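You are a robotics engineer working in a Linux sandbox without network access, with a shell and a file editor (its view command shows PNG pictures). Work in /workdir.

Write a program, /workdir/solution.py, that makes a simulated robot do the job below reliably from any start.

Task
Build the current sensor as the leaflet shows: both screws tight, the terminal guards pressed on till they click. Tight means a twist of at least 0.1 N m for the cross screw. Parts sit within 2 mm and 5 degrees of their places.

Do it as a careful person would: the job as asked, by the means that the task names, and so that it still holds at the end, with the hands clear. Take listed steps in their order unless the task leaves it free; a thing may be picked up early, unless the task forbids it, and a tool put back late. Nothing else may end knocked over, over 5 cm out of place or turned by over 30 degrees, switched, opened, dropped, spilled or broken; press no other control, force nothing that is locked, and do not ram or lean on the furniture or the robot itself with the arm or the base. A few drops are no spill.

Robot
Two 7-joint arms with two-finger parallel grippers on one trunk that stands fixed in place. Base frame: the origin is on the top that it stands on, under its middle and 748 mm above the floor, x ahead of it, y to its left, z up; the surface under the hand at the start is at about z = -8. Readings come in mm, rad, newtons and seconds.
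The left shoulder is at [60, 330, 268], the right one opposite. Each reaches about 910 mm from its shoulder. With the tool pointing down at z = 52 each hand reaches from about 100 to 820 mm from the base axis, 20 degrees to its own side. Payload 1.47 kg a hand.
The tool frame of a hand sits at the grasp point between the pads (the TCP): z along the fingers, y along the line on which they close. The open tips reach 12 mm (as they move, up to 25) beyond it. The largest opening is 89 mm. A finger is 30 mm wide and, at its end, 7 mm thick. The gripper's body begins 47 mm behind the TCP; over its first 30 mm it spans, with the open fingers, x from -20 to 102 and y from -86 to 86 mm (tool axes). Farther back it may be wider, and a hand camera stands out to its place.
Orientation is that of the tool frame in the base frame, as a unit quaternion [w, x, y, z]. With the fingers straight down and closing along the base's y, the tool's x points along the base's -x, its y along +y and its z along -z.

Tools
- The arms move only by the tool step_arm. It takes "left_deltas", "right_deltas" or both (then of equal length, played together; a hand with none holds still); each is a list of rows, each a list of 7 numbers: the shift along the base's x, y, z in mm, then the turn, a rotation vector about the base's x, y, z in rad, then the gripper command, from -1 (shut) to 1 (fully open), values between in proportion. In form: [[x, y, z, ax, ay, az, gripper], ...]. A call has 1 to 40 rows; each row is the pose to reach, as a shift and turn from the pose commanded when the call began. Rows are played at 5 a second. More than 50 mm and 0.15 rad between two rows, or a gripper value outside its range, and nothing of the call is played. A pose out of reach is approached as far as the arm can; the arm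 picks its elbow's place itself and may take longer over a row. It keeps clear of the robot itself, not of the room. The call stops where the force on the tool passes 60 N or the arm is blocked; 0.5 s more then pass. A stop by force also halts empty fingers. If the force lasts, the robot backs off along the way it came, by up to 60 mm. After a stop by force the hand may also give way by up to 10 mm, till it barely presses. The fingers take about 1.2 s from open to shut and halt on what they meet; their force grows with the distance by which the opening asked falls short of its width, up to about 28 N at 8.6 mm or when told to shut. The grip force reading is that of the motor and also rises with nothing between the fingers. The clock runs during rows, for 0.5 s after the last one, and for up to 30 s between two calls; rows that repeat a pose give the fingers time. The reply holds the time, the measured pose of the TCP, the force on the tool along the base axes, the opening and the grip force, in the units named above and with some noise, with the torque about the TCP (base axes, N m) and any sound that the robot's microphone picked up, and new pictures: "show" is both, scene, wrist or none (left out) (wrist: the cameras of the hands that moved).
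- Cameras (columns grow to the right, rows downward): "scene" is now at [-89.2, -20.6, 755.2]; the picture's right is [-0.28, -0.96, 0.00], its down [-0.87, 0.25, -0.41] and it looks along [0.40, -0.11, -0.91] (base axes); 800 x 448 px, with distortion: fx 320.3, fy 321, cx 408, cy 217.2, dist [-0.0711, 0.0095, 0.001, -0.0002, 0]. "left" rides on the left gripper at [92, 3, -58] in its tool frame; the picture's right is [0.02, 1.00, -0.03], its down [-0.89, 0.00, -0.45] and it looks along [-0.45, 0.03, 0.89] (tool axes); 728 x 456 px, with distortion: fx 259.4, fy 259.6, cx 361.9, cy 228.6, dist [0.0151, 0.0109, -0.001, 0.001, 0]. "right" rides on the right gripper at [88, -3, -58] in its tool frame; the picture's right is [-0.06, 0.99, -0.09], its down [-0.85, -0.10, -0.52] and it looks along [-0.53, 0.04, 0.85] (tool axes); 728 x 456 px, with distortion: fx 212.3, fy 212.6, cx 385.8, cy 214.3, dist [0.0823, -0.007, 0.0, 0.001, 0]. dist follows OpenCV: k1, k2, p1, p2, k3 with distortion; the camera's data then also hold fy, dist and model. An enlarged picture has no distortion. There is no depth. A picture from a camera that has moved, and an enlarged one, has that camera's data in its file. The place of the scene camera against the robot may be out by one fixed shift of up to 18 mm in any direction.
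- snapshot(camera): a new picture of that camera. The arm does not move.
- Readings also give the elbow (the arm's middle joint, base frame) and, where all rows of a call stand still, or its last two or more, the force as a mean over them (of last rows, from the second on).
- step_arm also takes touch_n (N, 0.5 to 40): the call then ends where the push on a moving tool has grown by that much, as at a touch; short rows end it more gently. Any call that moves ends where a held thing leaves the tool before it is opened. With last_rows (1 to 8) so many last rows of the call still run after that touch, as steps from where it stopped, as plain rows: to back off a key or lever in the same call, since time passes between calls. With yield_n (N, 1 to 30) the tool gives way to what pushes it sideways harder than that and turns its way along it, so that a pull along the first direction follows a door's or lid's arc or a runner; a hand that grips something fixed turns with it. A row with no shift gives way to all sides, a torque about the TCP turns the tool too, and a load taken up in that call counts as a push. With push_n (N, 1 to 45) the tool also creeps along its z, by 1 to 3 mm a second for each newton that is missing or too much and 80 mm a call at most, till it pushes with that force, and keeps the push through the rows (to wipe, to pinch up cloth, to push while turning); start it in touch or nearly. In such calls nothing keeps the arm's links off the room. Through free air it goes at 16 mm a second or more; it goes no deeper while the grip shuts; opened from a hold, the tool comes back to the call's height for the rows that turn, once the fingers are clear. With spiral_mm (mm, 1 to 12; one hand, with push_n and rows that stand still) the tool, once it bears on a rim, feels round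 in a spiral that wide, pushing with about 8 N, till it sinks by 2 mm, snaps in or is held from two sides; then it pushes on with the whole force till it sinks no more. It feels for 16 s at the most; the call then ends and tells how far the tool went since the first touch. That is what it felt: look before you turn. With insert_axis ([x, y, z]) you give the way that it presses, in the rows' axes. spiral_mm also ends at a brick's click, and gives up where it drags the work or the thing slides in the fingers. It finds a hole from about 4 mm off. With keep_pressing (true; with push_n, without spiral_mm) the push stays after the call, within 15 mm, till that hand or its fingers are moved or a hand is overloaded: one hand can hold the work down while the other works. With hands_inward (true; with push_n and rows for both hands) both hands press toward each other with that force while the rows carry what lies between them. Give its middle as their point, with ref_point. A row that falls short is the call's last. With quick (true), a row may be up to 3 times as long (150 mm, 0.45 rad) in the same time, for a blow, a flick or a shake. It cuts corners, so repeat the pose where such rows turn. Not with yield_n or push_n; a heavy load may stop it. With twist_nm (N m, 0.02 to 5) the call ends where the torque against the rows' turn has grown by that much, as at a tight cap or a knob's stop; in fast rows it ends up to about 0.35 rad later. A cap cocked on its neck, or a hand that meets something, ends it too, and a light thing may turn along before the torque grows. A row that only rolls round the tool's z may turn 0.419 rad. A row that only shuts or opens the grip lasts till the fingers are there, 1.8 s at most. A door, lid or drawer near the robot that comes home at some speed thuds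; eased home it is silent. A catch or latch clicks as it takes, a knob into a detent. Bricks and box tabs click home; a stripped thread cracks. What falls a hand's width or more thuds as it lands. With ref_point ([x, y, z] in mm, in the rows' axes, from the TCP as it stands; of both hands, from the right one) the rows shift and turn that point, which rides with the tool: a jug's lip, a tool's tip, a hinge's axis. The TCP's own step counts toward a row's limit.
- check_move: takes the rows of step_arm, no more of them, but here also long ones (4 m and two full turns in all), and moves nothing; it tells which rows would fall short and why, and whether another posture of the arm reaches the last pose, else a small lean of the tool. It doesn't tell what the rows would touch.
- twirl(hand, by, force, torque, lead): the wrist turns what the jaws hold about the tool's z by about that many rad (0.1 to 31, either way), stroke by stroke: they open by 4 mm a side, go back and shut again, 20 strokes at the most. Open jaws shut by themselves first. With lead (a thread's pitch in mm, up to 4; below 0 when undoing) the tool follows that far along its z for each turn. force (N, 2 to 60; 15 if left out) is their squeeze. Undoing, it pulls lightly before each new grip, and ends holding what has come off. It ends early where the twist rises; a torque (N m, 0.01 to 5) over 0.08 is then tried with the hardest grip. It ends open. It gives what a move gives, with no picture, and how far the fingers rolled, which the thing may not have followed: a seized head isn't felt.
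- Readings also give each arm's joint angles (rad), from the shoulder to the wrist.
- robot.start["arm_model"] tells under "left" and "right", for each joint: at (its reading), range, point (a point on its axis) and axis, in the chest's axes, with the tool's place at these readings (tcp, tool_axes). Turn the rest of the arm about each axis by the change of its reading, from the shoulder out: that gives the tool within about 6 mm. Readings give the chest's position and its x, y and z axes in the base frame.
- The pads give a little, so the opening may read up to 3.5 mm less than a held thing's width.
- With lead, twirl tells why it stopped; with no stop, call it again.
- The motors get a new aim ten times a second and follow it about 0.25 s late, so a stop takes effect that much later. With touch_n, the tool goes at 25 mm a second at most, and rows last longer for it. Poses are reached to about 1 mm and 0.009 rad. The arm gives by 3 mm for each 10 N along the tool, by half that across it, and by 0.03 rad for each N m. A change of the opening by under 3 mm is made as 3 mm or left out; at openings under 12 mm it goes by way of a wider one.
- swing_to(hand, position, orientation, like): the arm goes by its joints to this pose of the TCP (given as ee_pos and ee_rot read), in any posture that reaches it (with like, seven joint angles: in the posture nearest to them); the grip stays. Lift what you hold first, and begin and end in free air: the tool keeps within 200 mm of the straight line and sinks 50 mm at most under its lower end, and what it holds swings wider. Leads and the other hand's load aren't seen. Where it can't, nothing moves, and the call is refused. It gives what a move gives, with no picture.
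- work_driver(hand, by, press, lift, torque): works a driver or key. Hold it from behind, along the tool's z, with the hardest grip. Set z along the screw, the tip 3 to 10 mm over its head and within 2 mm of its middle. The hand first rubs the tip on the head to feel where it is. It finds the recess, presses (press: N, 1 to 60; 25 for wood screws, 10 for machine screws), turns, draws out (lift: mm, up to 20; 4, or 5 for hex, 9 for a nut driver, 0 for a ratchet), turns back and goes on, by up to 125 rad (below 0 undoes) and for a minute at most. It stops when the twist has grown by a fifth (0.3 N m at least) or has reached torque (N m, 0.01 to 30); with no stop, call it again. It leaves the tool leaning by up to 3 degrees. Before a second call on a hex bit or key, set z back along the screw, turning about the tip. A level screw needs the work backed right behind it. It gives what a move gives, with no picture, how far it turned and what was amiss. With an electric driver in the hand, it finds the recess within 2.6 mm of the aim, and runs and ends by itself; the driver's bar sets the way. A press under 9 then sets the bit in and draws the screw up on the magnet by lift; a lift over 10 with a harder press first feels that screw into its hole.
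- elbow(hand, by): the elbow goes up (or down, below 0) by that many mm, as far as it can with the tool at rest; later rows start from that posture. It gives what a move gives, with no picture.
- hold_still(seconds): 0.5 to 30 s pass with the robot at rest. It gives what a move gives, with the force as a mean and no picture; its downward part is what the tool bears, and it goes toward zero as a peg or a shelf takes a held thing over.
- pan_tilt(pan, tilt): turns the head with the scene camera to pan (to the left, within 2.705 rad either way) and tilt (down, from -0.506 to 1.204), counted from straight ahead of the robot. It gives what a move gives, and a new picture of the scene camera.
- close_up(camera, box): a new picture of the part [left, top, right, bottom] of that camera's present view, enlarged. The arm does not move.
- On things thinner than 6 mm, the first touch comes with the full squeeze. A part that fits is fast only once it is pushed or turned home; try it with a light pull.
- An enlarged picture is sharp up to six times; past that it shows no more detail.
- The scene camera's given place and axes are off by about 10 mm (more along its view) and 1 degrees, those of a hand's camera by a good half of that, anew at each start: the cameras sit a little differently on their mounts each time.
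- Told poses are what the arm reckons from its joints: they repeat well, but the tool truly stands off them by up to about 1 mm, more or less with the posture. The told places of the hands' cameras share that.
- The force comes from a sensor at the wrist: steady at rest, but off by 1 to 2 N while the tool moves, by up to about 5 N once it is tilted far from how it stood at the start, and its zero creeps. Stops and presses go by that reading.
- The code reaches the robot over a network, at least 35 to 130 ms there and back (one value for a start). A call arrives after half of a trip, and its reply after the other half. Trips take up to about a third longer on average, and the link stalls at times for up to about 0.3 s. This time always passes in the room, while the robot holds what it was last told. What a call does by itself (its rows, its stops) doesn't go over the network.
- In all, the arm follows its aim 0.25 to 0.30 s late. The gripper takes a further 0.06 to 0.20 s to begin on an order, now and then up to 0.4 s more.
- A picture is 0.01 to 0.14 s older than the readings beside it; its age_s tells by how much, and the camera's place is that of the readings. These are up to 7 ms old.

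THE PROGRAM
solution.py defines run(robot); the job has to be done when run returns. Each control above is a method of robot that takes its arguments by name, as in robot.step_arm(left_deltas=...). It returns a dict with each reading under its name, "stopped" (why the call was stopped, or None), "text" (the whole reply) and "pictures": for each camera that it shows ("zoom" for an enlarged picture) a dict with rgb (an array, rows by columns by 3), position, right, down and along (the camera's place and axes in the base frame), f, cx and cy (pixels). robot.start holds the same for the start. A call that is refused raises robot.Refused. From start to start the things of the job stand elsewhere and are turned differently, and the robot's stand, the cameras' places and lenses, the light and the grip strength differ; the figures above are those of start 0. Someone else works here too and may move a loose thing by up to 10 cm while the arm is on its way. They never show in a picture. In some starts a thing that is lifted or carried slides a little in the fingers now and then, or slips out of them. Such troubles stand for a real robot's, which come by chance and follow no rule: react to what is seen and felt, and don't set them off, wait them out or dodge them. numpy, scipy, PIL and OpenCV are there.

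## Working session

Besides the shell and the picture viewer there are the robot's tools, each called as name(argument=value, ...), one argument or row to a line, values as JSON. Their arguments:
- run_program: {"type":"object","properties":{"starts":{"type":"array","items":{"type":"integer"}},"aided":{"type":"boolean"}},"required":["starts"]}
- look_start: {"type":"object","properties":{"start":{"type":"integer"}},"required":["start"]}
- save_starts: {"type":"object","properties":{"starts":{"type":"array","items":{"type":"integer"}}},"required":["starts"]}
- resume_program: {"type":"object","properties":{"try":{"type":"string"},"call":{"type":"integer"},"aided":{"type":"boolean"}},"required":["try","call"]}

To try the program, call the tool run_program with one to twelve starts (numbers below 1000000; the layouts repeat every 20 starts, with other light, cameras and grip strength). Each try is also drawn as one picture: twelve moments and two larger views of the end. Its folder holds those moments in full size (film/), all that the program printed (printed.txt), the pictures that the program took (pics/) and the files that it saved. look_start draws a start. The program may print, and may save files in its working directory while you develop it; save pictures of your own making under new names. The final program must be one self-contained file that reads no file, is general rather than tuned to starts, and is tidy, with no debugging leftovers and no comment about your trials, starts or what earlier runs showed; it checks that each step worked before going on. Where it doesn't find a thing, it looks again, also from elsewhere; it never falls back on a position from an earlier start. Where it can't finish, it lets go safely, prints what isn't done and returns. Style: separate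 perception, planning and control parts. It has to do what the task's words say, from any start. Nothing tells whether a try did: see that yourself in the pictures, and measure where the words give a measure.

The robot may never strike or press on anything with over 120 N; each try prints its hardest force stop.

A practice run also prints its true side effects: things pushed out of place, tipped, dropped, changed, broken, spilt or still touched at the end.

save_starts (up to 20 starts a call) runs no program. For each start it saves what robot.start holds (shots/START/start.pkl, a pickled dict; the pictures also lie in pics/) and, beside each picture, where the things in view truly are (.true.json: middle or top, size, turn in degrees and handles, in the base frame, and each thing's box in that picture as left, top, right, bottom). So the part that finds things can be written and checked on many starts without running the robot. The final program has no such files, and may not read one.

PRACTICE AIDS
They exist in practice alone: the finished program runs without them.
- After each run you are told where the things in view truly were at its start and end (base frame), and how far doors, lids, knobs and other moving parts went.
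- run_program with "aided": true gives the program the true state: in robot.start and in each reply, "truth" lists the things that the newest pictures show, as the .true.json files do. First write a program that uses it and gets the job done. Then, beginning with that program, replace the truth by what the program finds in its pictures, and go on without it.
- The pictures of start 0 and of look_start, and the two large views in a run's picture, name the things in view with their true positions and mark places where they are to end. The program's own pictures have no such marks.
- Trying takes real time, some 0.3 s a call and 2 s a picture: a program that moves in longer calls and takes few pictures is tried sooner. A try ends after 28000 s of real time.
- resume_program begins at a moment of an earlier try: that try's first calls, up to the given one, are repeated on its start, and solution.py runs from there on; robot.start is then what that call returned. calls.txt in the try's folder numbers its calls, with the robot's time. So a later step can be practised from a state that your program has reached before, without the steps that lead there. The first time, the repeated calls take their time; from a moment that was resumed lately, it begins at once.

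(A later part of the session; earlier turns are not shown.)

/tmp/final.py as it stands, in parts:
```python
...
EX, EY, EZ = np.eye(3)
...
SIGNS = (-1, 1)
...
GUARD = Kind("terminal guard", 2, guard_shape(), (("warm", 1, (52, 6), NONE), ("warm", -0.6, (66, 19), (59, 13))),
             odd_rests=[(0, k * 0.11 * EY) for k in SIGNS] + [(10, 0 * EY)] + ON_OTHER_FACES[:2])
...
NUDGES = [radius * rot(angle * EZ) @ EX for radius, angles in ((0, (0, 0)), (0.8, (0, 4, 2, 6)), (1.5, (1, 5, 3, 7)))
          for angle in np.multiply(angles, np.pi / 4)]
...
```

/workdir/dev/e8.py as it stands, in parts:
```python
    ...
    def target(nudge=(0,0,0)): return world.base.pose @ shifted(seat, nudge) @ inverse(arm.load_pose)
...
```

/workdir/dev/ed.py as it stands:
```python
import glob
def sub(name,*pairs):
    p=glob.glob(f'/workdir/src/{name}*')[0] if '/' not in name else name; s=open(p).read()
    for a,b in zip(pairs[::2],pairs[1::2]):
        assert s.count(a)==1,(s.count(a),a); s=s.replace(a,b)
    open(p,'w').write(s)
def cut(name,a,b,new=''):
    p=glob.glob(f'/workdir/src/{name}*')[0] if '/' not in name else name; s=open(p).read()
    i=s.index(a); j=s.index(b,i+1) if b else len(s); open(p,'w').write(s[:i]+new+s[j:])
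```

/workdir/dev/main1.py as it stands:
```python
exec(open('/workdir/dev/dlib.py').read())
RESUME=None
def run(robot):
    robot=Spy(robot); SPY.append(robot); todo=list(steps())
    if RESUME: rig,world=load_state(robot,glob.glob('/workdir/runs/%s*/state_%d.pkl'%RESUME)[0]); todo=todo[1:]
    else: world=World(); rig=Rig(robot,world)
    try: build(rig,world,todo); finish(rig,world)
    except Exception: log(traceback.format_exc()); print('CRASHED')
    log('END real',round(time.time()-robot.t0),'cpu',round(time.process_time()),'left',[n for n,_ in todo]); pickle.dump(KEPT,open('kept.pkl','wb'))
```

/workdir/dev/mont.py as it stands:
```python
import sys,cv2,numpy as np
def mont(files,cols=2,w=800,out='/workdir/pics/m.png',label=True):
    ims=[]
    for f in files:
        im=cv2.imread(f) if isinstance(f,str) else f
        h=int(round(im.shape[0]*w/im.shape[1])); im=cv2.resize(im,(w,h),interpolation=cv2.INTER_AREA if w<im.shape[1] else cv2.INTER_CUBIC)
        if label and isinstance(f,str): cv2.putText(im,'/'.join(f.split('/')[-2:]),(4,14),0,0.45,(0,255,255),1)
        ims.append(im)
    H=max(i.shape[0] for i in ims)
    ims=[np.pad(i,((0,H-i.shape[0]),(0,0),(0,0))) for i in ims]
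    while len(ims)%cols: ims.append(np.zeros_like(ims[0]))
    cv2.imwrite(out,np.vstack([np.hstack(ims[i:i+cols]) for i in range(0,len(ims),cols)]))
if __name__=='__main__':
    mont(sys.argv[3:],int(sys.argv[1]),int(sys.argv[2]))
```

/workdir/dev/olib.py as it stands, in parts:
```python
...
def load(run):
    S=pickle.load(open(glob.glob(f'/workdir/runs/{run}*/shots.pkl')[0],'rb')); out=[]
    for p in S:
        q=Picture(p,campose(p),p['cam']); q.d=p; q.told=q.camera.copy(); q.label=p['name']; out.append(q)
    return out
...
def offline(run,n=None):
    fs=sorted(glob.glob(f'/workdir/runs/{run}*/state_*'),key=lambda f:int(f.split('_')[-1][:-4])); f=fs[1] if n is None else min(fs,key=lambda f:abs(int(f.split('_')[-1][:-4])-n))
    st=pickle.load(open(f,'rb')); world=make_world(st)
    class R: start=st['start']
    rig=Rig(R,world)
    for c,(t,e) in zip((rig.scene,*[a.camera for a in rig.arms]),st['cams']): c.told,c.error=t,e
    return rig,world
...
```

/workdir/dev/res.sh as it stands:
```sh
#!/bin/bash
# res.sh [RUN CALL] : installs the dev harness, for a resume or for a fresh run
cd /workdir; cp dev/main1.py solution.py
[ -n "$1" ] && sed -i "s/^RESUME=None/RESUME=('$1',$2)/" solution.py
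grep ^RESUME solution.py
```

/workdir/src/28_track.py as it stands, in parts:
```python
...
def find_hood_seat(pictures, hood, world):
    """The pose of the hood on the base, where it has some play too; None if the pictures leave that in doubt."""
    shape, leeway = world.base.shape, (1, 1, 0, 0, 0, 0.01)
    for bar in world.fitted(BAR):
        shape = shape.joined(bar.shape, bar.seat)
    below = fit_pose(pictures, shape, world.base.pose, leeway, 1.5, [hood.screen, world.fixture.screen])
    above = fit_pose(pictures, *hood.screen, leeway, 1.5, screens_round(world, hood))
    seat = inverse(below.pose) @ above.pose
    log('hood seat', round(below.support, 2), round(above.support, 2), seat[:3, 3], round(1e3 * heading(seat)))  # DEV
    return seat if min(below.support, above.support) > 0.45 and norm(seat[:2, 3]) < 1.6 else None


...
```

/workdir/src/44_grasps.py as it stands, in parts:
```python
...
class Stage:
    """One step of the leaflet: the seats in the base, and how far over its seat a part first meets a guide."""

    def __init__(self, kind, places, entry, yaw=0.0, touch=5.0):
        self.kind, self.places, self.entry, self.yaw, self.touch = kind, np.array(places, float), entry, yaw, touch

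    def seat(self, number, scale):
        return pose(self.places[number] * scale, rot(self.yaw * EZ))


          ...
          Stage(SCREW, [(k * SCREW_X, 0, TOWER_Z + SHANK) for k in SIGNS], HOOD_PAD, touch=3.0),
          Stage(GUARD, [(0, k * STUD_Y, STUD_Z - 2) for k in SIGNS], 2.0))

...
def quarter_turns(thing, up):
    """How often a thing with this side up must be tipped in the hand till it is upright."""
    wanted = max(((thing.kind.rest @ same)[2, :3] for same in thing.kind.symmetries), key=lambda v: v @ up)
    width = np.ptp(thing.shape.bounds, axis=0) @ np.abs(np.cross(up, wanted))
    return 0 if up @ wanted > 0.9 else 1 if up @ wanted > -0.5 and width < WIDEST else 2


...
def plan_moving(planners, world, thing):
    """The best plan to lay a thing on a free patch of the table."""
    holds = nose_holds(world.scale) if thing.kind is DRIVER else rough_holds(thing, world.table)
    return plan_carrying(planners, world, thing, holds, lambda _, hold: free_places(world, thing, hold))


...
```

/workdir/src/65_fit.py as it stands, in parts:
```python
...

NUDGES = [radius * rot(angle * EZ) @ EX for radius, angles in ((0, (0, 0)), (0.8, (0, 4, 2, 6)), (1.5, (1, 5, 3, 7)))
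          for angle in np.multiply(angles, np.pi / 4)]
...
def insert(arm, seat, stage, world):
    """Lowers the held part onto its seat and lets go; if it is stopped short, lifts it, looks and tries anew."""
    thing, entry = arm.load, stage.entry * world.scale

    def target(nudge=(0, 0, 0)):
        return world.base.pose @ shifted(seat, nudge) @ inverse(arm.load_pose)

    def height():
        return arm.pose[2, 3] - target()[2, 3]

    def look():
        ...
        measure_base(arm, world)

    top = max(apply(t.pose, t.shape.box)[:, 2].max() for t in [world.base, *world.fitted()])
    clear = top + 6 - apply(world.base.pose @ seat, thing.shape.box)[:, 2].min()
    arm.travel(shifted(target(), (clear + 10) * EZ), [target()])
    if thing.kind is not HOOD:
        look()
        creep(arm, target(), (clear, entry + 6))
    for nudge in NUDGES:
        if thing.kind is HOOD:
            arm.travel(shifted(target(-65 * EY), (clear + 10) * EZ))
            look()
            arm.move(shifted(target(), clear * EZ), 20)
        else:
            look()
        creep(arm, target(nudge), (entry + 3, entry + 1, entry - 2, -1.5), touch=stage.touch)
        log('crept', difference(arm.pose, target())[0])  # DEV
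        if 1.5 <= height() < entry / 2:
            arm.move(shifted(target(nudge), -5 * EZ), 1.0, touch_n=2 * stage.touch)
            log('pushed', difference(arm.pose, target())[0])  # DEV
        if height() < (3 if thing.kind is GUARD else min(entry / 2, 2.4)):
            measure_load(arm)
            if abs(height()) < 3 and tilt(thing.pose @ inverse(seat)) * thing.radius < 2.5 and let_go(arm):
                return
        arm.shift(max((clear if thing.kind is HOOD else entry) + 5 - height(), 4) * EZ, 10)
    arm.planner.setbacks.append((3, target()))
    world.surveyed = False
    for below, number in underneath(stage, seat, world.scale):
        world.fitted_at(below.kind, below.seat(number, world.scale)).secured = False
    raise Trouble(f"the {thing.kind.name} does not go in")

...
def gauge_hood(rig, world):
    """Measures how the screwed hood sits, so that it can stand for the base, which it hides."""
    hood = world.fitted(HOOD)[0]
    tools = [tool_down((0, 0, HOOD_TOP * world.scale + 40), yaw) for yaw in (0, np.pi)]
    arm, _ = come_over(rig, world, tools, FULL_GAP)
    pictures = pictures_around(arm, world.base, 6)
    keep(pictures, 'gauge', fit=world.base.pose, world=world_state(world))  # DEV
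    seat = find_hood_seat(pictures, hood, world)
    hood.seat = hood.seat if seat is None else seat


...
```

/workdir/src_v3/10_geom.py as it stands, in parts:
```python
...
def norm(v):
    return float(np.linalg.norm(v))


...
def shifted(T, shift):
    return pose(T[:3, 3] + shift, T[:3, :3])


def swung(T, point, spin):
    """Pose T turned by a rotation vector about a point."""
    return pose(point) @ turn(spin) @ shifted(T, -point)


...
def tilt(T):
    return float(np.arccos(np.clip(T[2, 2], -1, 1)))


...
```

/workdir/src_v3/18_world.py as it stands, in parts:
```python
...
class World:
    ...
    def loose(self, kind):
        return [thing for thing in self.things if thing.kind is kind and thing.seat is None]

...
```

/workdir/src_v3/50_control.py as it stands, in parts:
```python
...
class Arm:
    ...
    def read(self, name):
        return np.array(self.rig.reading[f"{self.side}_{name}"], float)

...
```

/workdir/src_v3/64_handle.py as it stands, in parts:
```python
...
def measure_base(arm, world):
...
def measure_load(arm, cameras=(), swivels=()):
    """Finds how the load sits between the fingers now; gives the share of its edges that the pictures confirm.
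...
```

```bash
cd /workdir && cat > /tmp/e.py <<'E'
from ed import *
sub('44_','''    """One step of the leaflet: the seats in the base, and how far over its seat a part first meets a guide."""

    def __init__(self, kind, places, entry, yaw=0.0, touch=5.0):
        self.kind, self.places, self.entry, self.yaw, self.touch = kind, np.array(places, float), entry, yaw, touch
''','''    """One step of the leaflet with its seats in the base.

    Entry tells how far over its seat a part first meets a guide, sweep how widely the guide is felt for.
    """

    def __init__(self, kind, places, entry, yaw=0.0, touch=5.0, sweep=1.5):
        self.kind, self.places, self.yaw = kind, np.array(places, float), yaw
        self.entry, self.touch, self.sweep = entry, touch, sweep
''','for k in SIGNS], 2.0))','for k in SIGNS], 1.6, sweep=0.8))')
sub('65_','((0, (0, 0)), (0.8, (0, 4, 2, 6)), (1.5, (1, 5, 3, 7)))','((0, (0, 0)), (0.53, (0, 4, 2, 6)), (1, (1, 5, 3, 7)))',
'for nudge in NUDGES:','for nudge in np.multiply(NUDGES, stage.sweep):',
'''    """Lowers the held part onto its seat and lets go; if it is stopped short, lifts it, looks and tries anew."""
''','''    """Lowers the held part onto its seat; if it is stopped short, lifts it, looks and tries anew.

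    The part is let go only where the guides hold it, or right over them.
    """
''',
'''        if height() < (3 if thing.kind is GUARD else min(entry / 2, 2.4)):
            measure_load(arm)
            if abs(height()) < 3 and tilt(''','''        allowed = 2.4 if norm((arm.pose - target())[:2, 3]) < 0.45 else min(entry / 2, 2.4)
        if height() < allowed:
            measure_load(arm)
            if -3 < height() < allowed + 0.6 and tilt(''',
'''    seat = find_hood_seat(pictures, hood, world)
    hood.seat = hood.seat if seat is None else seat
''','''    hood.seat = find_hood_seat(pictures, hood, world)
    measure_base(arm, world)
''')
sub('28_','''where it has some play too; None if the pictures leave that in doubt."""''','''where it has some play too; as before, if the pictures leave a doubt."""''',
'< 1.6 else None','< 1.6 else hood.seat')
E
cd dev; PYTHONPATH=. python3 /tmp/e.py; cd ..; python3 dev/build.py
cat > /tmp/t.py <<'E'
exec(open('/workdir/dev/olib.py').read())
log=lambda *a:None
rig,world=offline('063_start409',1387)
D=pickle.load(open('runs/063_start409/kept.pkl','rb'))
g,=world.loose(GUARD); g.pose=next(d for d in D if d['label']=='look' and d['n']==1422)['fit']
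for T in (g.pose, swung(g.pose,g.centre,np.pi*EZ), shifted(g.pose,(-150,330,-3)), shifted(swung(g.pose,g.centre,1.5*EZ),(0,-400,-3))):
    g.pose=T
    for k in range(3):
        p=plan_moving(rig.planners,world,g)
        print(k,p and (p.arm.side,round(p.cost,1),p.place[:3,3],p.place[:3,2]))
        if not p or not quarter_turns(g,p.place[2,:3]): break
        g.pose=p.place
E
python3 /tmp/t.py; dev/res.sh
```

```text
undefined [] unused [] []
3270 lines; long: 0
0 ('left', np.float64(14.1), array([320.77, 453.66,  52.13]), array([-0.12,  0.99,  0.  ]))
1 ('left', np.float64(4.0), array([320.  , 460.  ,  -1.55]), array([0., 0., 1.]))
0 ('left', np.float64(12.2), array([ 313.69, -320.96,   52.13]), array([0.99, 0.15, 0.  ]))
1 ('right', np.float64(4.7), array([ 320.  , -320.  ,   -1.55]), array([0., 0., 1.]))
0 ('left', np.float64(10.9), array([318.86, 466.28,  52.13]), array([ 0.18, -0.98,  0.  ]))
1 ('left', np.float64(4.5), array([320.  , 460.  ,  -1.55]), array([0., 0., 1.]))
0 ('right', np.float64(10.0), array([ 315.08, -435.93,   52.13]), array([ 0.77, -0.64,  0.  ]))
1 ('right', np.float64(4.1), array([ 320.  , -440.  ,   -1.55]), array([0., 0., 1.]))
RESUME=None
```

run_program(
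  starts=[409,600,601,602,603,605,607,608,611,615,618,619],
)

```text
start 409: the program ran to its end; ended at 4174 s after 3853 calls; force stops 0; side effects: none; picture: runs/066_start409/film.png
truly, at the start (base frame, mm): steel core middle [298.0, 234.0, 10.0], turned -73.0 degrees; copper bar middle [308.0, 366.0, 1.0], turned -77.0 degrees; sensing block middle [198.0, 369.0, 6.0], turned 144.0 degrees; steel core middle [428.0, 419.0, 10.0], turned 142.0 degrees; copper bar middle [370.0, 304.0, 13.0], turned -88.0 degrees; sensing block middle [88.0, 122.0, 6.0], turned -179.0 degrees; steel core middle [213.0, -17.0, 10.0], turned 46.0 degrees; copper bar middle [366.0, 263.0, 13.0], turned -79.0 degrees; sensing block middle [9.0, 190.0, 6.0], turned -94.0 degrees; long circuit board middle [209.0, -265.0, 8.0], turned -165.0 degrees; sensor hood middle [469.0, -199.0, 10.0], turned 6.0 degrees; cross screw middle [220.0, 172.0, 3.0], turned 99.0 degrees; terminal guard middle [172.0, -151.0, 6.0], turned -165.0 degrees; terminal guard middle [141.0, -64.0, 6.0], turned 111.0 degrees; capacitor middle [544.0, 406.0, 22.0], turned -80.0 degrees; capacitor middle [539.0, 447.0, 22.0], turned -83.0 degrees
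truly, at the end (base frame, mm): copper bar middle [315.0, 65.0, 21.0], turned 94.0 degrees; copper bar middle [318.0, 24.0, 21.0], turned -86.0 degrees; copper bar middle [312.0, 107.0, 21.0], turned 94.0 degrees; long circuit board middle [315.0, 65.0, 46.0], turned -86.0 degrees; sensor hood middle [315.0, 65.0, 35.0], turned -87.0 degrees; cross screw middle [319.0, -3.0, 42.0], turned 29.0 degrees; terminal guard middle [274.0, 63.0, 30.0], turned 93.0 degrees; cross screw middle [311.0, 134.0, 42.0], turned 162.0 degrees; terminal guard middle [355.0, 68.0, 30.0], turned -86.0 degrees; capacitor middle [539.0, 447.0, 22.0], turned -83.0 degrees; capacitor middle [544.0, 406.0, 22.0], turned -80.0 degrees; capacitor middle [587.0, 457.0, 22.0], turned -80.0 degrees; capacitor middle [593.0, 414.0, 22.0], turned -81.0 degrees; parts bin middle [589.0, 435.0, 31.0], turned -81.0 degrees; heat sink middle [524.0, 600.0, 12.0], turned -73.0 degrees; parts bin middle [557.0, 609.0, 31.0], turned -75.0 degrees
The current sensor is built.

start 600: the program ran to its end; ended at 1738 s after 1134 calls; force stops 0; side effects: none; picture: runs/066_start600/film.png
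truly, at the start (base frame, mm): steel core middle [196.0, -176.0, 4.0], turned 89.0 degrees; copper bar middle [203.0, 149.0, 6.0], turned -62.0 degrees; sensing block middle [27.0, -190.0, -1.0], turned 158.0 degrees; steel core middle [83.0, 221.0, 4.0], turned -103.0 degrees; copper bar middle [232.0, 139.0, 6.0], turned -59.0 degrees; sensing block middle [422.0, -70.0, -1.0], turned 7.0 degrees; steel core middle [194.0, 40.0, 4.0], turned -109.0 degrees; copper bar middle [275.0, 82.0, 6.0], turned -62.0 degrees; sensing block middle [78.0, 42.0, -1.0], turned 22.0 degrees; long circuit board middle [419.0, -259.0, 12.0], turned 5.0 degrees; sensor hood middle [252.0, -440.0, 3.0], turned -79.0 degrees; cross screw middle [348.0, -320.0, -4.0], turned 178.0 degrees; terminal guard middle [227.0, -255.0, -1.0], turned 35.0 degrees; cross screw middle [229.0, 0.0, -4.0], turned 173.0 degrees; terminal guard middle [135.0, -184.0, -1.0], turned -64.0 degrees; leaflet middle [605.0, -14.0, 126.0], turned -52.0 degrees
truly, at the end (base frame, mm): copper bar middle [307.0, -57.0, 15.0], turned -51.0 degrees; copper bar middle [361.0, -125.0, 15.0], turned 129.0 degrees; sensing block middle [361.0, -125.0, 23.0], turned 129.0 degrees; copper bar middle [334.0, -91.0, 15.0], turned 129.0 degrees; long circuit board middle [334.0, -91.0, 41.0], turned -52.0 degrees; sensor hood middle [333.0, -91.0, 29.0], turned -52.0 degrees; cross screw middle [379.0, -147.0, 36.0], turned -31.0 degrees; terminal guard middle [301.0, -117.0, 23.0], turned -52.0 degrees; cross screw middle [290.0, -35.0, 36.0], turned 82.0 degrees; terminal guard middle [367.0, -65.0, 23.0], turned 128.0 degrees; capacitor middle [352.0, 351.0, 14.0], turned -73.0 degrees; capacitor middle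 [310.0, 336.0, 14.0], turned -76.0 degrees; parts bin middle [358.0, 327.0, 29.0], turned -74.0 degrees; parts bin middle [226.0, 498.0, 29.0], turned -66.0 degrees; capacitor middle [364.0, 307.0, 14.0], turned -74.0 degrees; capacitor middle [321.0, 294.0, 14.0], turned -72.0 degrees
The current sensor is built.

start 601: the program ran to its end; ended at 1758 s after 1171 calls; force stops 0; side effects: none; picture: runs/066_start601/film.png
truly, at the start (base frame, mm): steel core middle [255.0, -200.0, 9.0], turned -18.0 degrees; copper bar middle [309.0, 196.0, -1.0], turned -106.0 degrees; sensing block middle [300.0, 267.0, 4.0], turned 15.0 degrees; steel core middle [138.0, 239.0, 9.0], turned -112.0 degrees; copper bar middle [418.0, 136.0, 11.0], turned -76.0 degrees; sensing block middle [183.0, -6.0, 4.0], turned 21.0 degrees; steel core middle [261.0, 76.0, 9.0], turned 94.0 degrees; copper bar middle [344.0, 84.0, 6.0], turned -82.0 degrees; sensing block middle [511.0, 211.0, 4.0], turned -127.0 degrees; long circuit board middle [197.0, -366.0, 7.0], turned 99.0 degrees; sensor hood middle [435.0, -381.0, 8.0], turned -114.0 degrees; terminal guard middle [87.0, -180.0, 4.0], turned 97.0 degrees; cross screw middle [366.0, 51.0, 1.0], turned 171.0 degrees; terminal guard middle [270.0, -357.0, 4.0], turned -106.0 degrees; leaflet middle [658.0, -46.0, 133.0], turned -88.0 degrees; cross screwdriver middle [516.0, -129.0, 12.0], turned -89.0 degrees
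truly, at the end (base frame, mm): copper bar middle [355.0, -138.0, 20.0], turned 93.0 degrees; copper bar middle [351.0, -50.0, 20.0], turned -87.0 degrees; copper bar middle [352.0, -94.0, 20.0], turned -87.0 degrees; sensing block middle [350.0, -50.0, 29.0], turned -88.0 degrees; long circuit board middle [352.0, -94.0, 46.0], turned -87.0 degrees; sensor hood middle [352.0, -93.0, 35.0], turned -88.0 degrees; cross screw middle [356.0, -167.0, 42.0], turned 158.0 degrees; terminal guard middle [309.0, -96.0, 29.0], turned -87.0 degrees; cross screw middle [349.0, -21.0, 42.0], turned -170.0 degrees; terminal guard middle [396.0, -92.0, 29.0], turned -87.0 degrees; heat sink middle [584.0, 459.0, 11.0], turned -88.0 degrees; parts bin middle [618.0, 458.0, 32.0], turned -90.0 degrees; current sensor base middle [352.0, -94.0, 24.0], turned -87.0 degrees; capacitor middle [619.0, 286.0, 20.0], turned -91.0 degrees
The current sensor is built.

start 602: the program ran to its end; ended at 2047 s after 1358 calls; force stops 0; side effects: none; picture: runs/066_start602/film.png
truly, at the start (base frame, mm): steel core middle [111.0, 502.0, 4.0], turned -129.0 degrees; copper bar middle [443.0, 450.0, -5.0], turned -94.0 degrees; sensing block middle [340.0, 495.0, 0.0], turned 25.0 degrees; copper bar middle [397.0, 378.0, 7.0], turned -83.0 degrees; sensing block middle [268.0, 313.0, 0.0], turned -120.0 degrees; steel core middle [298.0, 394.0, 4.0], turned -28.0 degrees; copper bar middle [354.0, 304.0, 0.0], turned -99.0 degrees; sensing block middle [221.0, 216.0, 0.0], turned 36.0 degrees; long circuit board middle [169.0, -113.0, 2.0], turned -25.0 degrees; sensor hood middle [382.0, -135.0, 3.0], turned -83.0 degrees; cross screw middle [222.0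, 263.0, -3.0], turned 19.0 degrees; terminal guard middle [191.0, -84.0, -1.0], turned -17.0 degrees; cross screw middle [485.0, 228.0, -3.0], turned -9.0 degrees; terminal guard middle [116.0, 154.0, -1.0], turned -79.0 degrees; current sensor base middle [326.0, 141.0, 19.0], turned -92.0 degrees; cross screwdriver middle [460.0, 104.0, 7.0], turned -103.0 degrees
truly, at the end (base frame, mm): steel core middle [324.0, 101.0, 18.0], turned 88.0 degrees; copper bar middle [328.0, 184.0, 15.0], turned -92.0 degrees; sensing block middle [326.0, 143.0, 23.0], turned -92.0 degrees; steel core middle [328.0, 184.0, 18.0], turned -92.0 degrees; copper bar middle [326.0, 142.0, 15.0], turned 88.0 degrees; sensing block middle [324.0, 100.0, 23.0], turned 88.0 degrees; steel core middle [326.0, 143.0, 18.0], turned -93.0 degrees; copper bar middle [324.0, 101.0, 15.0], turned 88.0 degrees; sensing block middle [328.0, 184.0, 23.0], turned 88.0 degrees; long circuit board middle [326.0, 142.0, 40.0], turned -92.0 degrees; sensor hood middle [326.0, 142.0, 29.0], turned -92.0 degrees; cross screw middle [323.0, 73.0, 36.0], turned -86.0 degrees; terminal guard middle [367.0, 141.0, 23.0], turned 88.0 degrees; cross screw middle [329.0, 211.0, 36.0], turned -162.0 degrees; terminal guard middle [285.0, 144.0, 23.0], turned -92.0 degrees; capacitor middle [564.0, 457.0, 15.0], turned -90.0 degrees
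The current sensor is built.

start 603: the program ran to its end; ended at 1658 s after 1141 calls; force stops 0; side effects: none; picture: runs/066_start603/film.png
truly, at the start (base frame, mm): steel core middle [224.0, 324.0, 3.0], turned -85.0 degrees; copper bar middle [477.0, 418.0, -6.0], turned -99.0 degrees; sensing block middle [280.0, 466.0, -1.0], turned -70.0 degrees; steel core middle [310.0, 366.0, 3.0], turned -64.0 degrees; copper bar middle [420.0, 331.0, 6.0], turned -107.0 degrees; sensing block middle [377.0, 446.0, -1.0], turned -67.0 degrees; steel core middle [164.0, -93.0, 3.0], turned -24.0 degrees; copper bar middle [409.0, 281.0, 6.0], turned -92.0 degrees; sensing block middle [257.0, 29.0, -1.0], turned -2.0 degrees; long circuit board middle [329.0, -91.0, 10.0], turned -61.0 degrees; sensor hood middle [453.0, -253.0, 3.0], turned 72.0 degrees; cross screw middle [256.0, 360.0, -4.0], turned 147.0 degrees; terminal guard middle [103.0, -188.0, -1.0], turned 142.0 degrees; terminal guard middle [147.0, 59.0, -1.0], turned -62.0 degrees; cross screwdriver middle [449.0, 20.0, 6.0], turned -109.0 degrees; current sensor base middle [347.0, 111.0, 19.0], turned -89.0 degrees
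truly, at the end (base frame, mm): copper bar middle [348.0, 111.0, 14.0], turned 92.0 degrees; copper bar middle [347.0, 153.0, 14.0], turned -89.0 degrees; copper bar middle [348.0, 70.0, 14.0], turned -89.0 degrees; long circuit board middle [347.0, 112.0, 40.0], turned -89.0 degrees; sensor hood middle [348.0, 111.0, 29.0], turned -89.0 degrees; cross screw middle [346.0, 181.0, 36.0], turned -83.0 degrees; terminal guard middle [306.0, 110.0, 23.0], turned -88.0 degrees; cross screw middle [349.0, 42.0, 36.0], turned 36.0 degrees; terminal guard middle [388.0, 113.0, 23.0], turned 92.0 degrees; capacitor middle [608.0, 445.0, 14.0], turned -101.0 degrees; current sensor base middle [347.0, 111.0, 19.0], turned -88.0 degrees; capacitor middle [619.0, 488.0, 14.0], turned -104.0 degrees
The current sensor is built.

start 605: the program ran to its end; ended at 1957 s after 1542 calls; force stops 0; side effects: none; picture: runs/066_start605/film.png
truly, at the start (base frame, mm): steel core middle [256.0, 194.0, 6.0], turned -11.0 degrees; copper bar middle [420.0, 322.0, -4.0], turned -86.0 degrees; sensing block middle [204.0, 252.0, 2.0], turned -116.0 degrees; steel core middle [216.0, 47.0, 6.0], turned 77.0 degrees; copper bar middle [404.0, 238.0, 8.0], turned -82.0 degrees; sensing block middle [189.0, 119.0, 2.0], turned 143.0 degrees; steel core middle [403.0, 139.0, 6.0], turned -71.0 degrees; copper bar middle [370.0, 187.0, 8.0], turned -91.0 degrees; sensing block middle [141.0, -18.0, 2.0], turned -17.0 degrees; long circuit board middle [72.0, -199.0, 4.0], turned 99.0 degrees; sensor hood middle [479.0, -203.0, 6.0], turned 89.0 degrees; cross screw middle [264.0, 122.0, -1.0], turned -133.0 degrees; terminal guard middle [168.0, -177.0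, 1.0], turned 112.0 degrees; cross screw middle [308.0, 138.0, -2.0], turned -153.0 degrees; terminal guard middle [249.0, -299.0, 1.0], turned -16.0 degrees; current sensor base middle [348.0, 1.0, 22.0], turned -84.0 degrees
truly, at the end (base frame, mm): steel core middle [347.0, 1.0, 20.0], turned -84.0 degrees; copper bar middle [343.0, 45.0, 17.0], turned -84.0 degrees; sensing block middle [352.0, -44.0, 26.0], turned -84.0 degrees; steel core middle [343.0, 45.0, 20.0], turned -84.0 degrees; copper bar middle [348.0, 0.0, 17.0], turned -84.0 degrees; sensing block middle [347.0, 1.0, 26.0], turned 96.0 degrees; steel core middle [352.0, -43.0, 20.0], turned 96.0 degrees; copper bar middle [352.0, -44.0, 17.0], turned -84.0 degrees; long circuit board middle [347.0, 1.0, 44.0], turned -84.0 degrees; sensor hood middle [347.0, 1.0, 32.0], turned -84.0 degrees; cross screw middle [355.0, -73.0, 40.0], turned -54.0 degrees; terminal guard middle [391.0, 5.0, 26.0], turned 96.0 degrees; cross screw middle [340.0, 74.0, 40.0], turned -70.0 degrees; terminal guard middle [304.0, -4.0, 26.0], turned 96.0 degrees; capacitor middle [597.0, 407.0, 17.0], turned -95.0 degrees; capacitor middle [593.0, 361.0, 17.0], turned -92.0 degrees
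The current sensor is built.

start 607: the program ran to its end; ended at 1561 s after 1084 calls; force stops 1, the hardest at 68 N; side effects: none; picture: runs/066_start607/film.png
truly, at the start (base frame, mm): steel core middle [218.0, 159.0, 9.0], turned -135.0 degrees; copper bar middle [371.0, 374.0, 0.0], turned -59.0 degrees; sensing block middle [255.0, 359.0, 5.0], turned -176.0 degrees; steel core middle [466.0, 177.0, 9.0], turned 130.0 degrees; copper bar middle [344.0, 284.0, 7.0], turned -106.0 degrees; sensing block middle [103.0, 36.0, 5.0], turned -134.0 degrees; steel core middle [158.0, 196.0, 9.0], turned -9.0 degrees; copper bar middle [371.0, 225.0, 11.0], turned -104.0 degrees; sensing block middle [217.0, -18.0, 5.0], turned 67.0 degrees; long circuit board middle [242.0, -266.0, 8.0], turned 75.0 degrees; sensor hood middle [473.0, -171.0, 9.0], turned 97.0 degrees; cross screw middle [274.0, -111.0, 2.0], turned 174.0 degrees; terminal guard middle [171.0, -59.0, 5.0], turned -60.0 degrees; cross screw middle [159.0, 56.0, 2.0], turned 95.0 degrees; terminal guard middle [376.0, -124.0, 5.0], turned 117.0 degrees; cross screwdriver middle [482.0, 28.0, 13.0], turned -77.0 degrees
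truly, at the end (base frame, mm): steel core middle [334.0, 52.0, 23.0], turned -90.0 degrees; copper bar middle [334.0, 95.0, 20.0], turned 90.0 degrees; sensing block middle [334.0, 95.0, 29.0], turned 90.0 degrees; steel core middle [334.0, 8.0, 23.0], turned -90.0 degrees; copper bar middle [334.0, 8.0, 20.0], turned -90.0 degrees; steel core middle [334.0, 95.0, 23.0], turned 91.0 degrees; copper bar middle [334.0, 51.0, 20.0], turned 90.0 degrees; sensing block middle [334.0, 51.0, 29.0], turned -90.0 degrees; long circuit board middle [334.0, 51.0, 47.0], turned -89.0 degrees; sensor hood middle [334.0, 51.0, 35.0], turned -90.0 degrees; cross screw middle [334.0, -21.0, 43.0], turned 116.0 degrees; terminal guard middle [291.0, 52.0, 29.0], turned -90.0 degrees; cross screw middle [334.0, 124.0, 43.0], turned 136.0 degrees; terminal guard middle [376.0, 52.0, 29.0], turned -90.0 degrees; capacitor middle [575.0, 400.0, 20.0], turned -87.0 degrees; capacitor middle [578.0, 354.0, 20.0], turned -84.0 degrees
The current sensor is built.

start 608: the program ran to its end; ended at 1499 s after 1017 calls; force stops 0; side effects: none; picture: runs/066_start608/film.png
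truly, at the start (base frame, mm): steel core middle [422.0, 225.0, 5.0], turned 64.0 degrees; copper bar middle [392.0, 369.0, 7.0], turned -92.0 degrees; sensing block middle [351.0, 236.0, 0.0], turned 78.0 degrees; steel core middle [528.0, 305.0, 5.0], turned 177.0 degrees; copper bar middle [432.0, 341.0, 7.0], turned -78.0 degrees; steel core middle [457.0, 456.0, 5.0], turned 113.0 degrees; copper bar middle [418.0, 291.0, 7.0], turned -107.0 degrees; sensing block middle [246.0, 308.0, 0.0], turned -91.0 degrees; long circuit board middle [218.0, -160.0, 3.0], turned 159.0 degrees; sensor hood middle [439.0, -240.0, 4.0], turned 24.0 degrees; cross screw middle [224.0, -15.0, -3.0], turned -74.0 degrees; terminal guard middle [143.0, 4.0, 0.0], turned -74.0 degrees; cross screw middle [289.0, -91.0, -3.0], turned -20.0 degrees; terminal guard middle [115.0, -182.0, 0.0], turned -73.0 degrees; capacitor middle [611.0, 451.0, 16.0], turned -78.0 degrees; capacitor middle [620.0, 407.0, 16.0], turned -75.0 degrees
truly, at the end (base frame, mm): steel core middle [359.0, 132.0, 18.0], turned 92.0 degrees; copper bar middle [359.0, 89.0, 16.0], turned -89.0 degrees; sensing block middle [359.0, 89.0, 24.0], turned -88.0 degrees; steel core middle [361.0, 46.0, 18.0], turned -88.0 degrees; copper bar middle [361.0, 46.0, 16.0], turned -88.0 degrees; steel core middle [359.0, 89.0, 18.0], turned -88.0 degrees; copper bar middle [359.0, 132.0, 16.0], turned 92.0 degrees; long circuit board middle [359.0, 89.0, 41.0], turned -88.0 degrees; sensor hood middle [360.0, 89.0, 30.0], turned -88.0 degrees; cross screw middle [361.0, 18.0, 37.0], turned -36.0 degrees; terminal guard middle [401.0, 90.0, 24.0], turned -89.0 degrees; cross screw middle [358.0, 160.0, 37.0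], turned -111.0 degrees; terminal guard middle [318.0, 88.0, 24.0], turned 92.0 degrees; capacitor middle [611.0, 451.0, 16.0], turned -78.0 degrees; capacitor middle [620.0, 407.0, 16.0], turned -75.0 degrees; cross screwdriver middle [504.0, 146.0, 8.0], turned -79.0 degrees
The current sensor is built.

start 611: the program ran to its end; ended at 1586 s after 1093 calls; force stops 0; side effects: none; picture: runs/066_start611/film.png
truly, at the start (base frame, mm): steel core middle [159.0, 139.0, 5.0], turned -97.0 degrees; copper bar middle [387.0, 375.0, 7.0], turned -90.0 degrees; sensing block middle [263.0, 333.0, 0.0], turned 73.0 degrees; steel core middle [281.0, 13.0, 5.0], turned -86.0 degrees; copper bar middle [464.0, 332.0, 3.0], turned -81.0 degrees; sensing block middle [531.0, 393.0, 0.0], turned -175.0 degrees; copper bar middle [393.0, 247.0, -5.0], turned -108.0 degrees; sensing block middle [269.0, 400.0, 0.0], turned 71.0 degrees; long circuit board middle [267.0, -120.0, 3.0], turned 82.0 degrees; sensor hood middle [518.0, -233.0, 4.0], turned 178.0 degrees; cross screw middle [64.0, 181.0, -3.0], turned 147.0 degrees; terminal guard middle [151.0, -112.0, 0.0], turned -88.0 degrees; cross screw middle [187.0, 218.0, -3.0], turned 133.0 degrees; terminal guard middle [158.0, 35.0, 0.0], turned 91.0 degrees; leaflet middle [618.0, 114.0, 116.0], turned -88.0 degrees; cross screwdriver middle [470.0, 79.0, 8.0], turned -91.0 degrees
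truly, at the end (base frame, mm): copper bar middle [353.0, 97.0, 16.0], turned -85.0 degrees; sensing block middle [357.0, 55.0, 25.0], turned -85.0 degrees; steel core middle [348.0, 139.0, 19.0], turned 95.0 degrees; copper bar middle [349.0, 139.0, 16.0], turned 95.0 degrees; steel core middle [356.0, 54.0, 19.0], turned 95.0 degrees; copper bar middle [356.0, 55.0, 16.0], turned 95.0 degrees; sensing block middle [349.0, 139.0, 25.0], turned -85.0 degrees; long circuit board middle [353.0, 97.0, 41.0], turned -85.0 degrees; sensor hood middle [352.0, 97.0, 30.0], turned -85.0 degrees; cross screw middle [346.0, 166.0, 37.0], turned -65.0 degrees; terminal guard middle [311.0, 93.0, 25.0], turned -85.0 degrees; cross screw middle [359.0, 27.0, 37.0], turned -80.0 degrees; terminal guard middle [394.0, 100.0, 25.0], turned -84.0 degrees; capacitor middle [587.0, 462.0, 17.0], turned -131.0 degrees; capacitor middle [617.0, 492.0, 17.0], turned -135.0 degrees; current sensor base middle [352.0, 97.0, 20.0], turned -85.0 degrees
The current sensor is built.

start 615: the program ran to its end; ended at 5625 s after 3997 calls; force stops 0; side effects: none; picture: runs/066_start615/film.png
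truly, at the start (base frame, mm): steel core middle [158.0, 196.0, 2.0], turned 99.0 degrees; copper bar middle [432.0, 253.0, 4.0], turned -79.0 degrees; sensing block middle [244.0, 98.0, -3.0], turned 87.0 degrees; steel core middle [242.0, 176.0, 2.0], turned -64.0 degrees; copper bar middle [417.0, 179.0, 4.0], turned -105.0 degrees; sensing block middle [144.0, 22.0, -3.0], turned 146.0 degrees; steel core middle [342.0, 173.0, 2.0], turned -36.0 degrees; copper bar middle [389.0, 116.0, -8.0], turned -98.0 degrees; sensing block middle [185.0, 292.0, -3.0], turned 172.0 degrees; long circuit board middle [256.0, -232.0, 7.0], turned -133.0 degrees; sensor hood middle [340.0, -378.0, 2.0], turned 174.0 degrees; cross screw middle [255.0, -29.0, -6.0], turned -8.0 degrees; terminal guard middle [187.0, -225.0, -3.0], turned -95.0 degrees; cross screw middle [343.0, -239.0, -6.0], turned 173.0 degrees; terminal guard middle [156.0, -131.0, -3.0], turned 26.0 degrees; cross screwdriver middle [457.0, -144.0, 5.0], turned -105.0 degrees
truly, at the end (base frame, mm): copper bar middle [324.0, -71.0, 13.0], turned -97.0 degrees; copper bar middle [335.0, 18.0, 13.0], turned -97.0 degrees; copper bar middle [329.0, -26.0, 13.0], turned -97.0 degrees; long circuit board middle [329.0, -26.0, 40.0], turned -97.0 degrees; sensor hood middle [329.0, -26.0, 28.0], turned -97.0 degrees; cross screw middle [255.0, -29.0, -6.0], turned -8.0 degrees; terminal guard middle [320.0, -401.0, -3.0], turned -95.0 degrees; cross screw middle [338.0, 47.0, 36.0], turned -84.0 degrees; terminal guard middle [156.0, -131.0, -3.0], turned 26.0 degrees; current sensor base middle [329.0, -26.0, 18.0], turned -97.0 degrees; cross screwdriver middle [457.0, -144.0, 5.0], turned -105.0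 degrees; leaflet middle [620.0, -93.0, 123.0], turned -102.0 degrees; parts bin middle [632.0, 267.0, 27.0], turned -120.0 degrees
CRASHED

start 618: the program ran to its end; ended at 1978 s after 1389 calls; force stops 0; side effects: none; picture: runs/066_start618/film.png
truly, at the start (base frame, mm): steel core middle [239.0, 363.0, 3.0], turned 176.0 degrees; copper bar middle [354.0, 296.0, -7.0], turned -54.0 degrees; sensing block middle [238.0, -96.0, -1.0], turned -106.0 degrees; steel core middle [163.0, 232.0, 3.0], turned 125.0 degrees; copper bar middle [400.0, 256.0, 5.0], turned -97.0 degrees; sensing block middle [258.0, 162.0, -1.0], turned 31.0 degrees; steel core middle [467.0, -62.0, 3.0], turned 106.0 degrees; copper bar middle [444.0, 183.0, 5.0], turned -66.0 degrees; sensing block middle [78.0, 181.0, -1.0], turned -132.0 degrees; long circuit board middle [367.0, -172.0, 10.0], turned 39.0 degrees; sensor hood middle [77.0, -172.0, 3.0], turned -76.0 degrees; cross screw middle [147.0, 184.0, -5.0], turned 154.0 degrees; terminal guard middle [184.0, -45.0, -2.0], turned -90.0 degrees; cross screw middle [97.0, 113.0, -5.0], turned 119.0 degrees; terminal guard middle [215.0, -338.0, -2.0], turned -52.0 degrees; current sensor base middle [362.0, -2.0, 19.0], turned -83.0 degrees
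truly, at the end (base frame, mm): steel core middle [358.0, 42.0, 17.0], turned 96.0 degrees; copper bar middle [358.0, 42.0, 14.0], turned 97.0 degrees; sensing block middle [363.0, -2.0, 23.0], turned 96.0 degrees; steel core middle [363.0, -2.0, 17.0], turned -84.0 degrees; copper bar middle [368.0, -46.0, 14.0], turned -83.0 degrees; sensing block middle [358.0, 42.0, 23.0], turned -84.0 degrees; steel core middle [368.0, -46.0, 17.0], turned 97.0 degrees; copper bar middle [363.0, -2.0, 14.0], turned -84.0 degrees; long circuit board middle [363.0, -2.0, 41.0], turned -83.0 degrees; sensor hood middle [363.0, -1.0, 29.0], turned -83.0 degrees; cross screw middle [354.0, 71.0, 36.0], turned -54.0 degrees; terminal guard middle [320.0, -7.0, 23.0], turned -83.0 degrees; cross screw middle [371.0, -74.0, 36.0], turned 17.0 degrees; terminal guard middle [406.0, 3.0, 23.0], turned 97.0 degrees; capacitor middle [573.0, 360.0, 13.0], turned -60.0 degrees; capacitor middle [594.0, 322.0, 13.0], turned -57.0 degrees
The current sensor is built.

start 619: the program ran to its end; ended at 5480 s after 3890 calls; force stops 0; side effects: none; picture: runs/066_start619/film.png
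truly, at the start (base frame, mm): steel core middle [266.0, 200.0, 6.0], turned 157.0 degrees; copper bar middle [381.0, 280.0, -4.0], turned -105.0 degrees; sensing block middle [255.0, 353.0, 1.0], turned 71.0 degrees; steel core middle [122.0, -9.0, 6.0], turned -48.0 degrees; copper bar middle [340.0, 108.0, -4.0], turned -84.0 degrees; sensing block middle [144.0, 225.0, 1.0], turned -2.0 degrees; steel core middle [242.0, 249.0, 6.0], turned -29.0 degrees; copper bar middle [390.0, 177.0, 8.0], turned -96.0 degrees; sensing block middle [203.0, 34.0, 1.0], turned -135.0 degrees; long circuit board middle [301.0, -281.0, 9.0], turned -111.0 degrees; sensor hood middle [415.0, -310.0, 5.0], turned -67.0 degrees; cross screw middle [182.0, -277.0, -2.0], turned 45.0 degrees; terminal guard middle [132.0, -132.0, 1.0], turned 154.0 degrees; cross screw middle [425.0, 85.0, -2.0], turned 111.0 degrees; terminal guard middle [618.0, -274.0, 1.0], turned -93.0 degrees; cross screwdriver middle [459.0, -96.0, 9.0], turned -104.0 degrees
truly, at the end (base frame, mm): copper bar middle [337.0, 3.0, 17.0], turned -84.0 degrees; copper bar middle [341.0, -40.0, 17.0], turned -84.0 degrees; copper bar middle [346.0, -83.0, 17.0], turned -84.0 degrees; long circuit board middle [341.0, -40.0, 43.0], turned -84.0 degrees; sensor hood middle [341.0, -40.0, 32.0], turned -84.0 degrees; cross screw middle [334.0, 31.0, 40.0], turned 81.0 degrees; terminal guard middle [132.0, -132.0, 1.0], turned 154.0 degrees; cross screw middle [337.0, 46.0, 10.0], turned 33.0 degrees; terminal guard middle [618.0, -274.0, 1.0], turned -93.0 degrees; current sensor base middle [341.0, -40.0, 21.0], turned -84.0 degrees; cross screwdriver middle [452.0, -94.0, 9.0], turned -105.0 degrees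; capacitor middle [531.0, 377.0, 16.0], turned -88.0 degrees; capacitor middle [532.0, 336.0, 16.0], turned -85.0 degrees; heat sink middle [544.0, 516.0, 9.0], turned -90.0 degrees; capacitor middle [576.0, 383.0, 16.0], turned -85.0 degrees; parts bin middle [576.0, 360.0, 32.0], turned -86.0 degrees
CRASHED
```

```bash
cd /workdir; rm -rf runs/066_*/pics; for s in 615 619 409; do echo "== $s"; grep -E "TROUBLE|^make way|^push" runs/066_start$s/log.txt | sed -E "s/ +/ /g; s/'fit_part', //; s/TROUBLE //; s/'//g" | cut -c1-125 | head -22; done; python3 dev/t44.py | grep ^066
```

```text
== 615
pushed [-0.08 0.32 -0.09]
Lost(the sensing block has been moved) [fetch, take, seize] call 374
make way sensing block [96.76 -9.35 -3. ] 3.2509549625615124
pushed [ 0.41 -0.19 -1.61]
make way screw [259.32 -31.94 -5.61] None
make way screw [255.26 -29.29 -5.43] None
make way screw [255.29 -29.37 -5.27] None
make way screw [255.58 -29.21 -4.72] None
make way screw [254.66 -28.8 -5.11] None
make way screw [255.16 -29.39 -4.74] None
make way screw [254.91 -29.3 -5.27] None
make way screw [254.94 -29.16 -5.21] None
Lost(the screw lies where no hand gets at it) [fetch] call 852
make way screw [95.98 23.98 -5.61] 4.107374298136854
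make way screw [49.77 14.9 -1.71] None
Lost(the screw lies where no camera gets near) [fetch, make_way, hover] call 895
make way screw [96.13 22.23 -5.61] 4.080592058205167
make way screw [48.01 18.94 -1.96] None
Lost(the screw lies where no camera gets near) [fetch, make_way, hover] call 923
make way screw [96.15 22.26 -5.61] 4.077546329439227
make way screw [48.77 9.83 -2.79] None
Lost(the screw lies where no camera gets near) [fetch, make_way, hover] call 951
== 619
make way core [121.51 -9.08 5.93] 3.3254494052483263
pushed [ 0.21 0.78 -0.23]
pushed [-0.15 0.79 -0.24]
Trouble(the screw does not sit in its place) [run_down] call 734
make way screw [336.3 2.26 40.8 ] None
make way screw [337.69 -17.78 43.27] None
make way screw [340.22 -3.2 44.04] None
make way screw [340.01 -3.12 43.3 ] None
make way screw [342.99 -10.1 41.09] None
make way screw [337.96 -17.13 44.14] None
make way screw [338.89 -4.03 42.03] None
Lost(the screw lies where no hand gets at it) [fetch] call 837
make way screw [ 181.04 -277.8 -1.2 ] 4.792133569550544
make way screw [ 435.5 -185.34 -1.2 ] 9.06584731199365
Lost(the screw is not where it seemed to be) [fetch, make_way, take, seize, make_sure_of] call 1075
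make way screw [452.44 -97.09 -1.2 ] None
Lost(the screw is not where it seemed to be) [fetch, make_way, make_sure_of] call 1203
make way screw [383.22 -35.54 20.57] None
make way screw [382.81 -36.61 20.75] None
make way screw [383.1 -35.31 21. ] None
make way screw [382.39 -35.99 20.32] None
make way screw [383.97 -35.61 21.4 ] None
== 409
Lost(the bar has slipped out of the fingers) [put_in, insert, travel, pass_through, play, check_load] call 289
Lost(the bar has slipped out of the fingers) [put_in, insert, travel, pass_through, play, check_load] call 336
Lost(the bar has slipped out of the fingers) [put_in, insert, travel, pass_through, play, check_load] call 383
pushed [-0.58 -0.01 -2.73]
Unreachable(the right arm finds no way to [ 9. 191. 93.]) [fetch, take, seize, travel] call 638
Trouble(the screw does not sit in its place) [run_down] call 896
make way screw [316.28 137.58 49.99] None
push screw [313.4 123.36 72.17] [322.35 167.46 72.17] [ 0.98 -0.2 -0. ]
make way screw [316.28 137.58 49.99] None
make way screw [314.49 139.59 49.49] None
push screw [311.54 125.07 71.79] [320.49 169.17 71.79] [ 0.98 -0.2 0. ]
make way screw [314.49 139.59 49.49] None
make way screw [314.68 140.56 50.02] None
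push screw [311.73 126.02 72.31] [320.68 170.12 72.31] [-0.98 0.2 -0. ]
make way screw [314.68 140.56 50.02] None
make way screw [314.93 141.64 50.56] None
push screw [311.59 125.2 72.87] [320.54 169.31 72.87] [-0.98 0.2 -0. ]
Lost(the screw lies where no hand gets at it) [fetch] call 1052
Trouble(the screw does not go in) [put_in, insert] call 1177
Trouble(the screw does not go in) [put_in, insert] call 1309
Trouble(the screw does not go in) [put_in, insert] call 1435
Trouble(the screw does not go in) [put_in, insert] call 1552
066 409 0.980 l-8.7(0.2) |T0.3 | l-8.2(0.9) |T1.6 |
066 600 1.017 l-7.7(0.3) |T1.3 | l-8.0(0.5) |T0.7 |
066 601 1.042 l-6.8(0.5)- l-8.1(0.4) |T0.5 | r-8.0(0.2) |T0.6 |
066 602 0.984 r-8.0(0.6) |T1.6 | l-7.7(0.1) |T1.8 |
066 603 0.989 l-7.8(0.8) |T1.4 | l-8.0(0.7) |T1.2 |
066 605 1.049 r-5.9(0.4) |T1.0 | r-8.2(0.3) |T1.3 |
066 607 1.033 r-8.5(0.2) |T1.8 | l-6.8(0.4) |T1.8 |
066 608 1.010 l-7.8(0.5) |T0.0 | r-7.7(0.5) |T1.5 |
066 611 1.001 l-7.9(0.4) |T1.1 | l-8.0(0.2) |T0.0 |
066 618 1.037 l-8.6(0.2) |T1.2 | r-8.1(0.6) |T0.8 |
```

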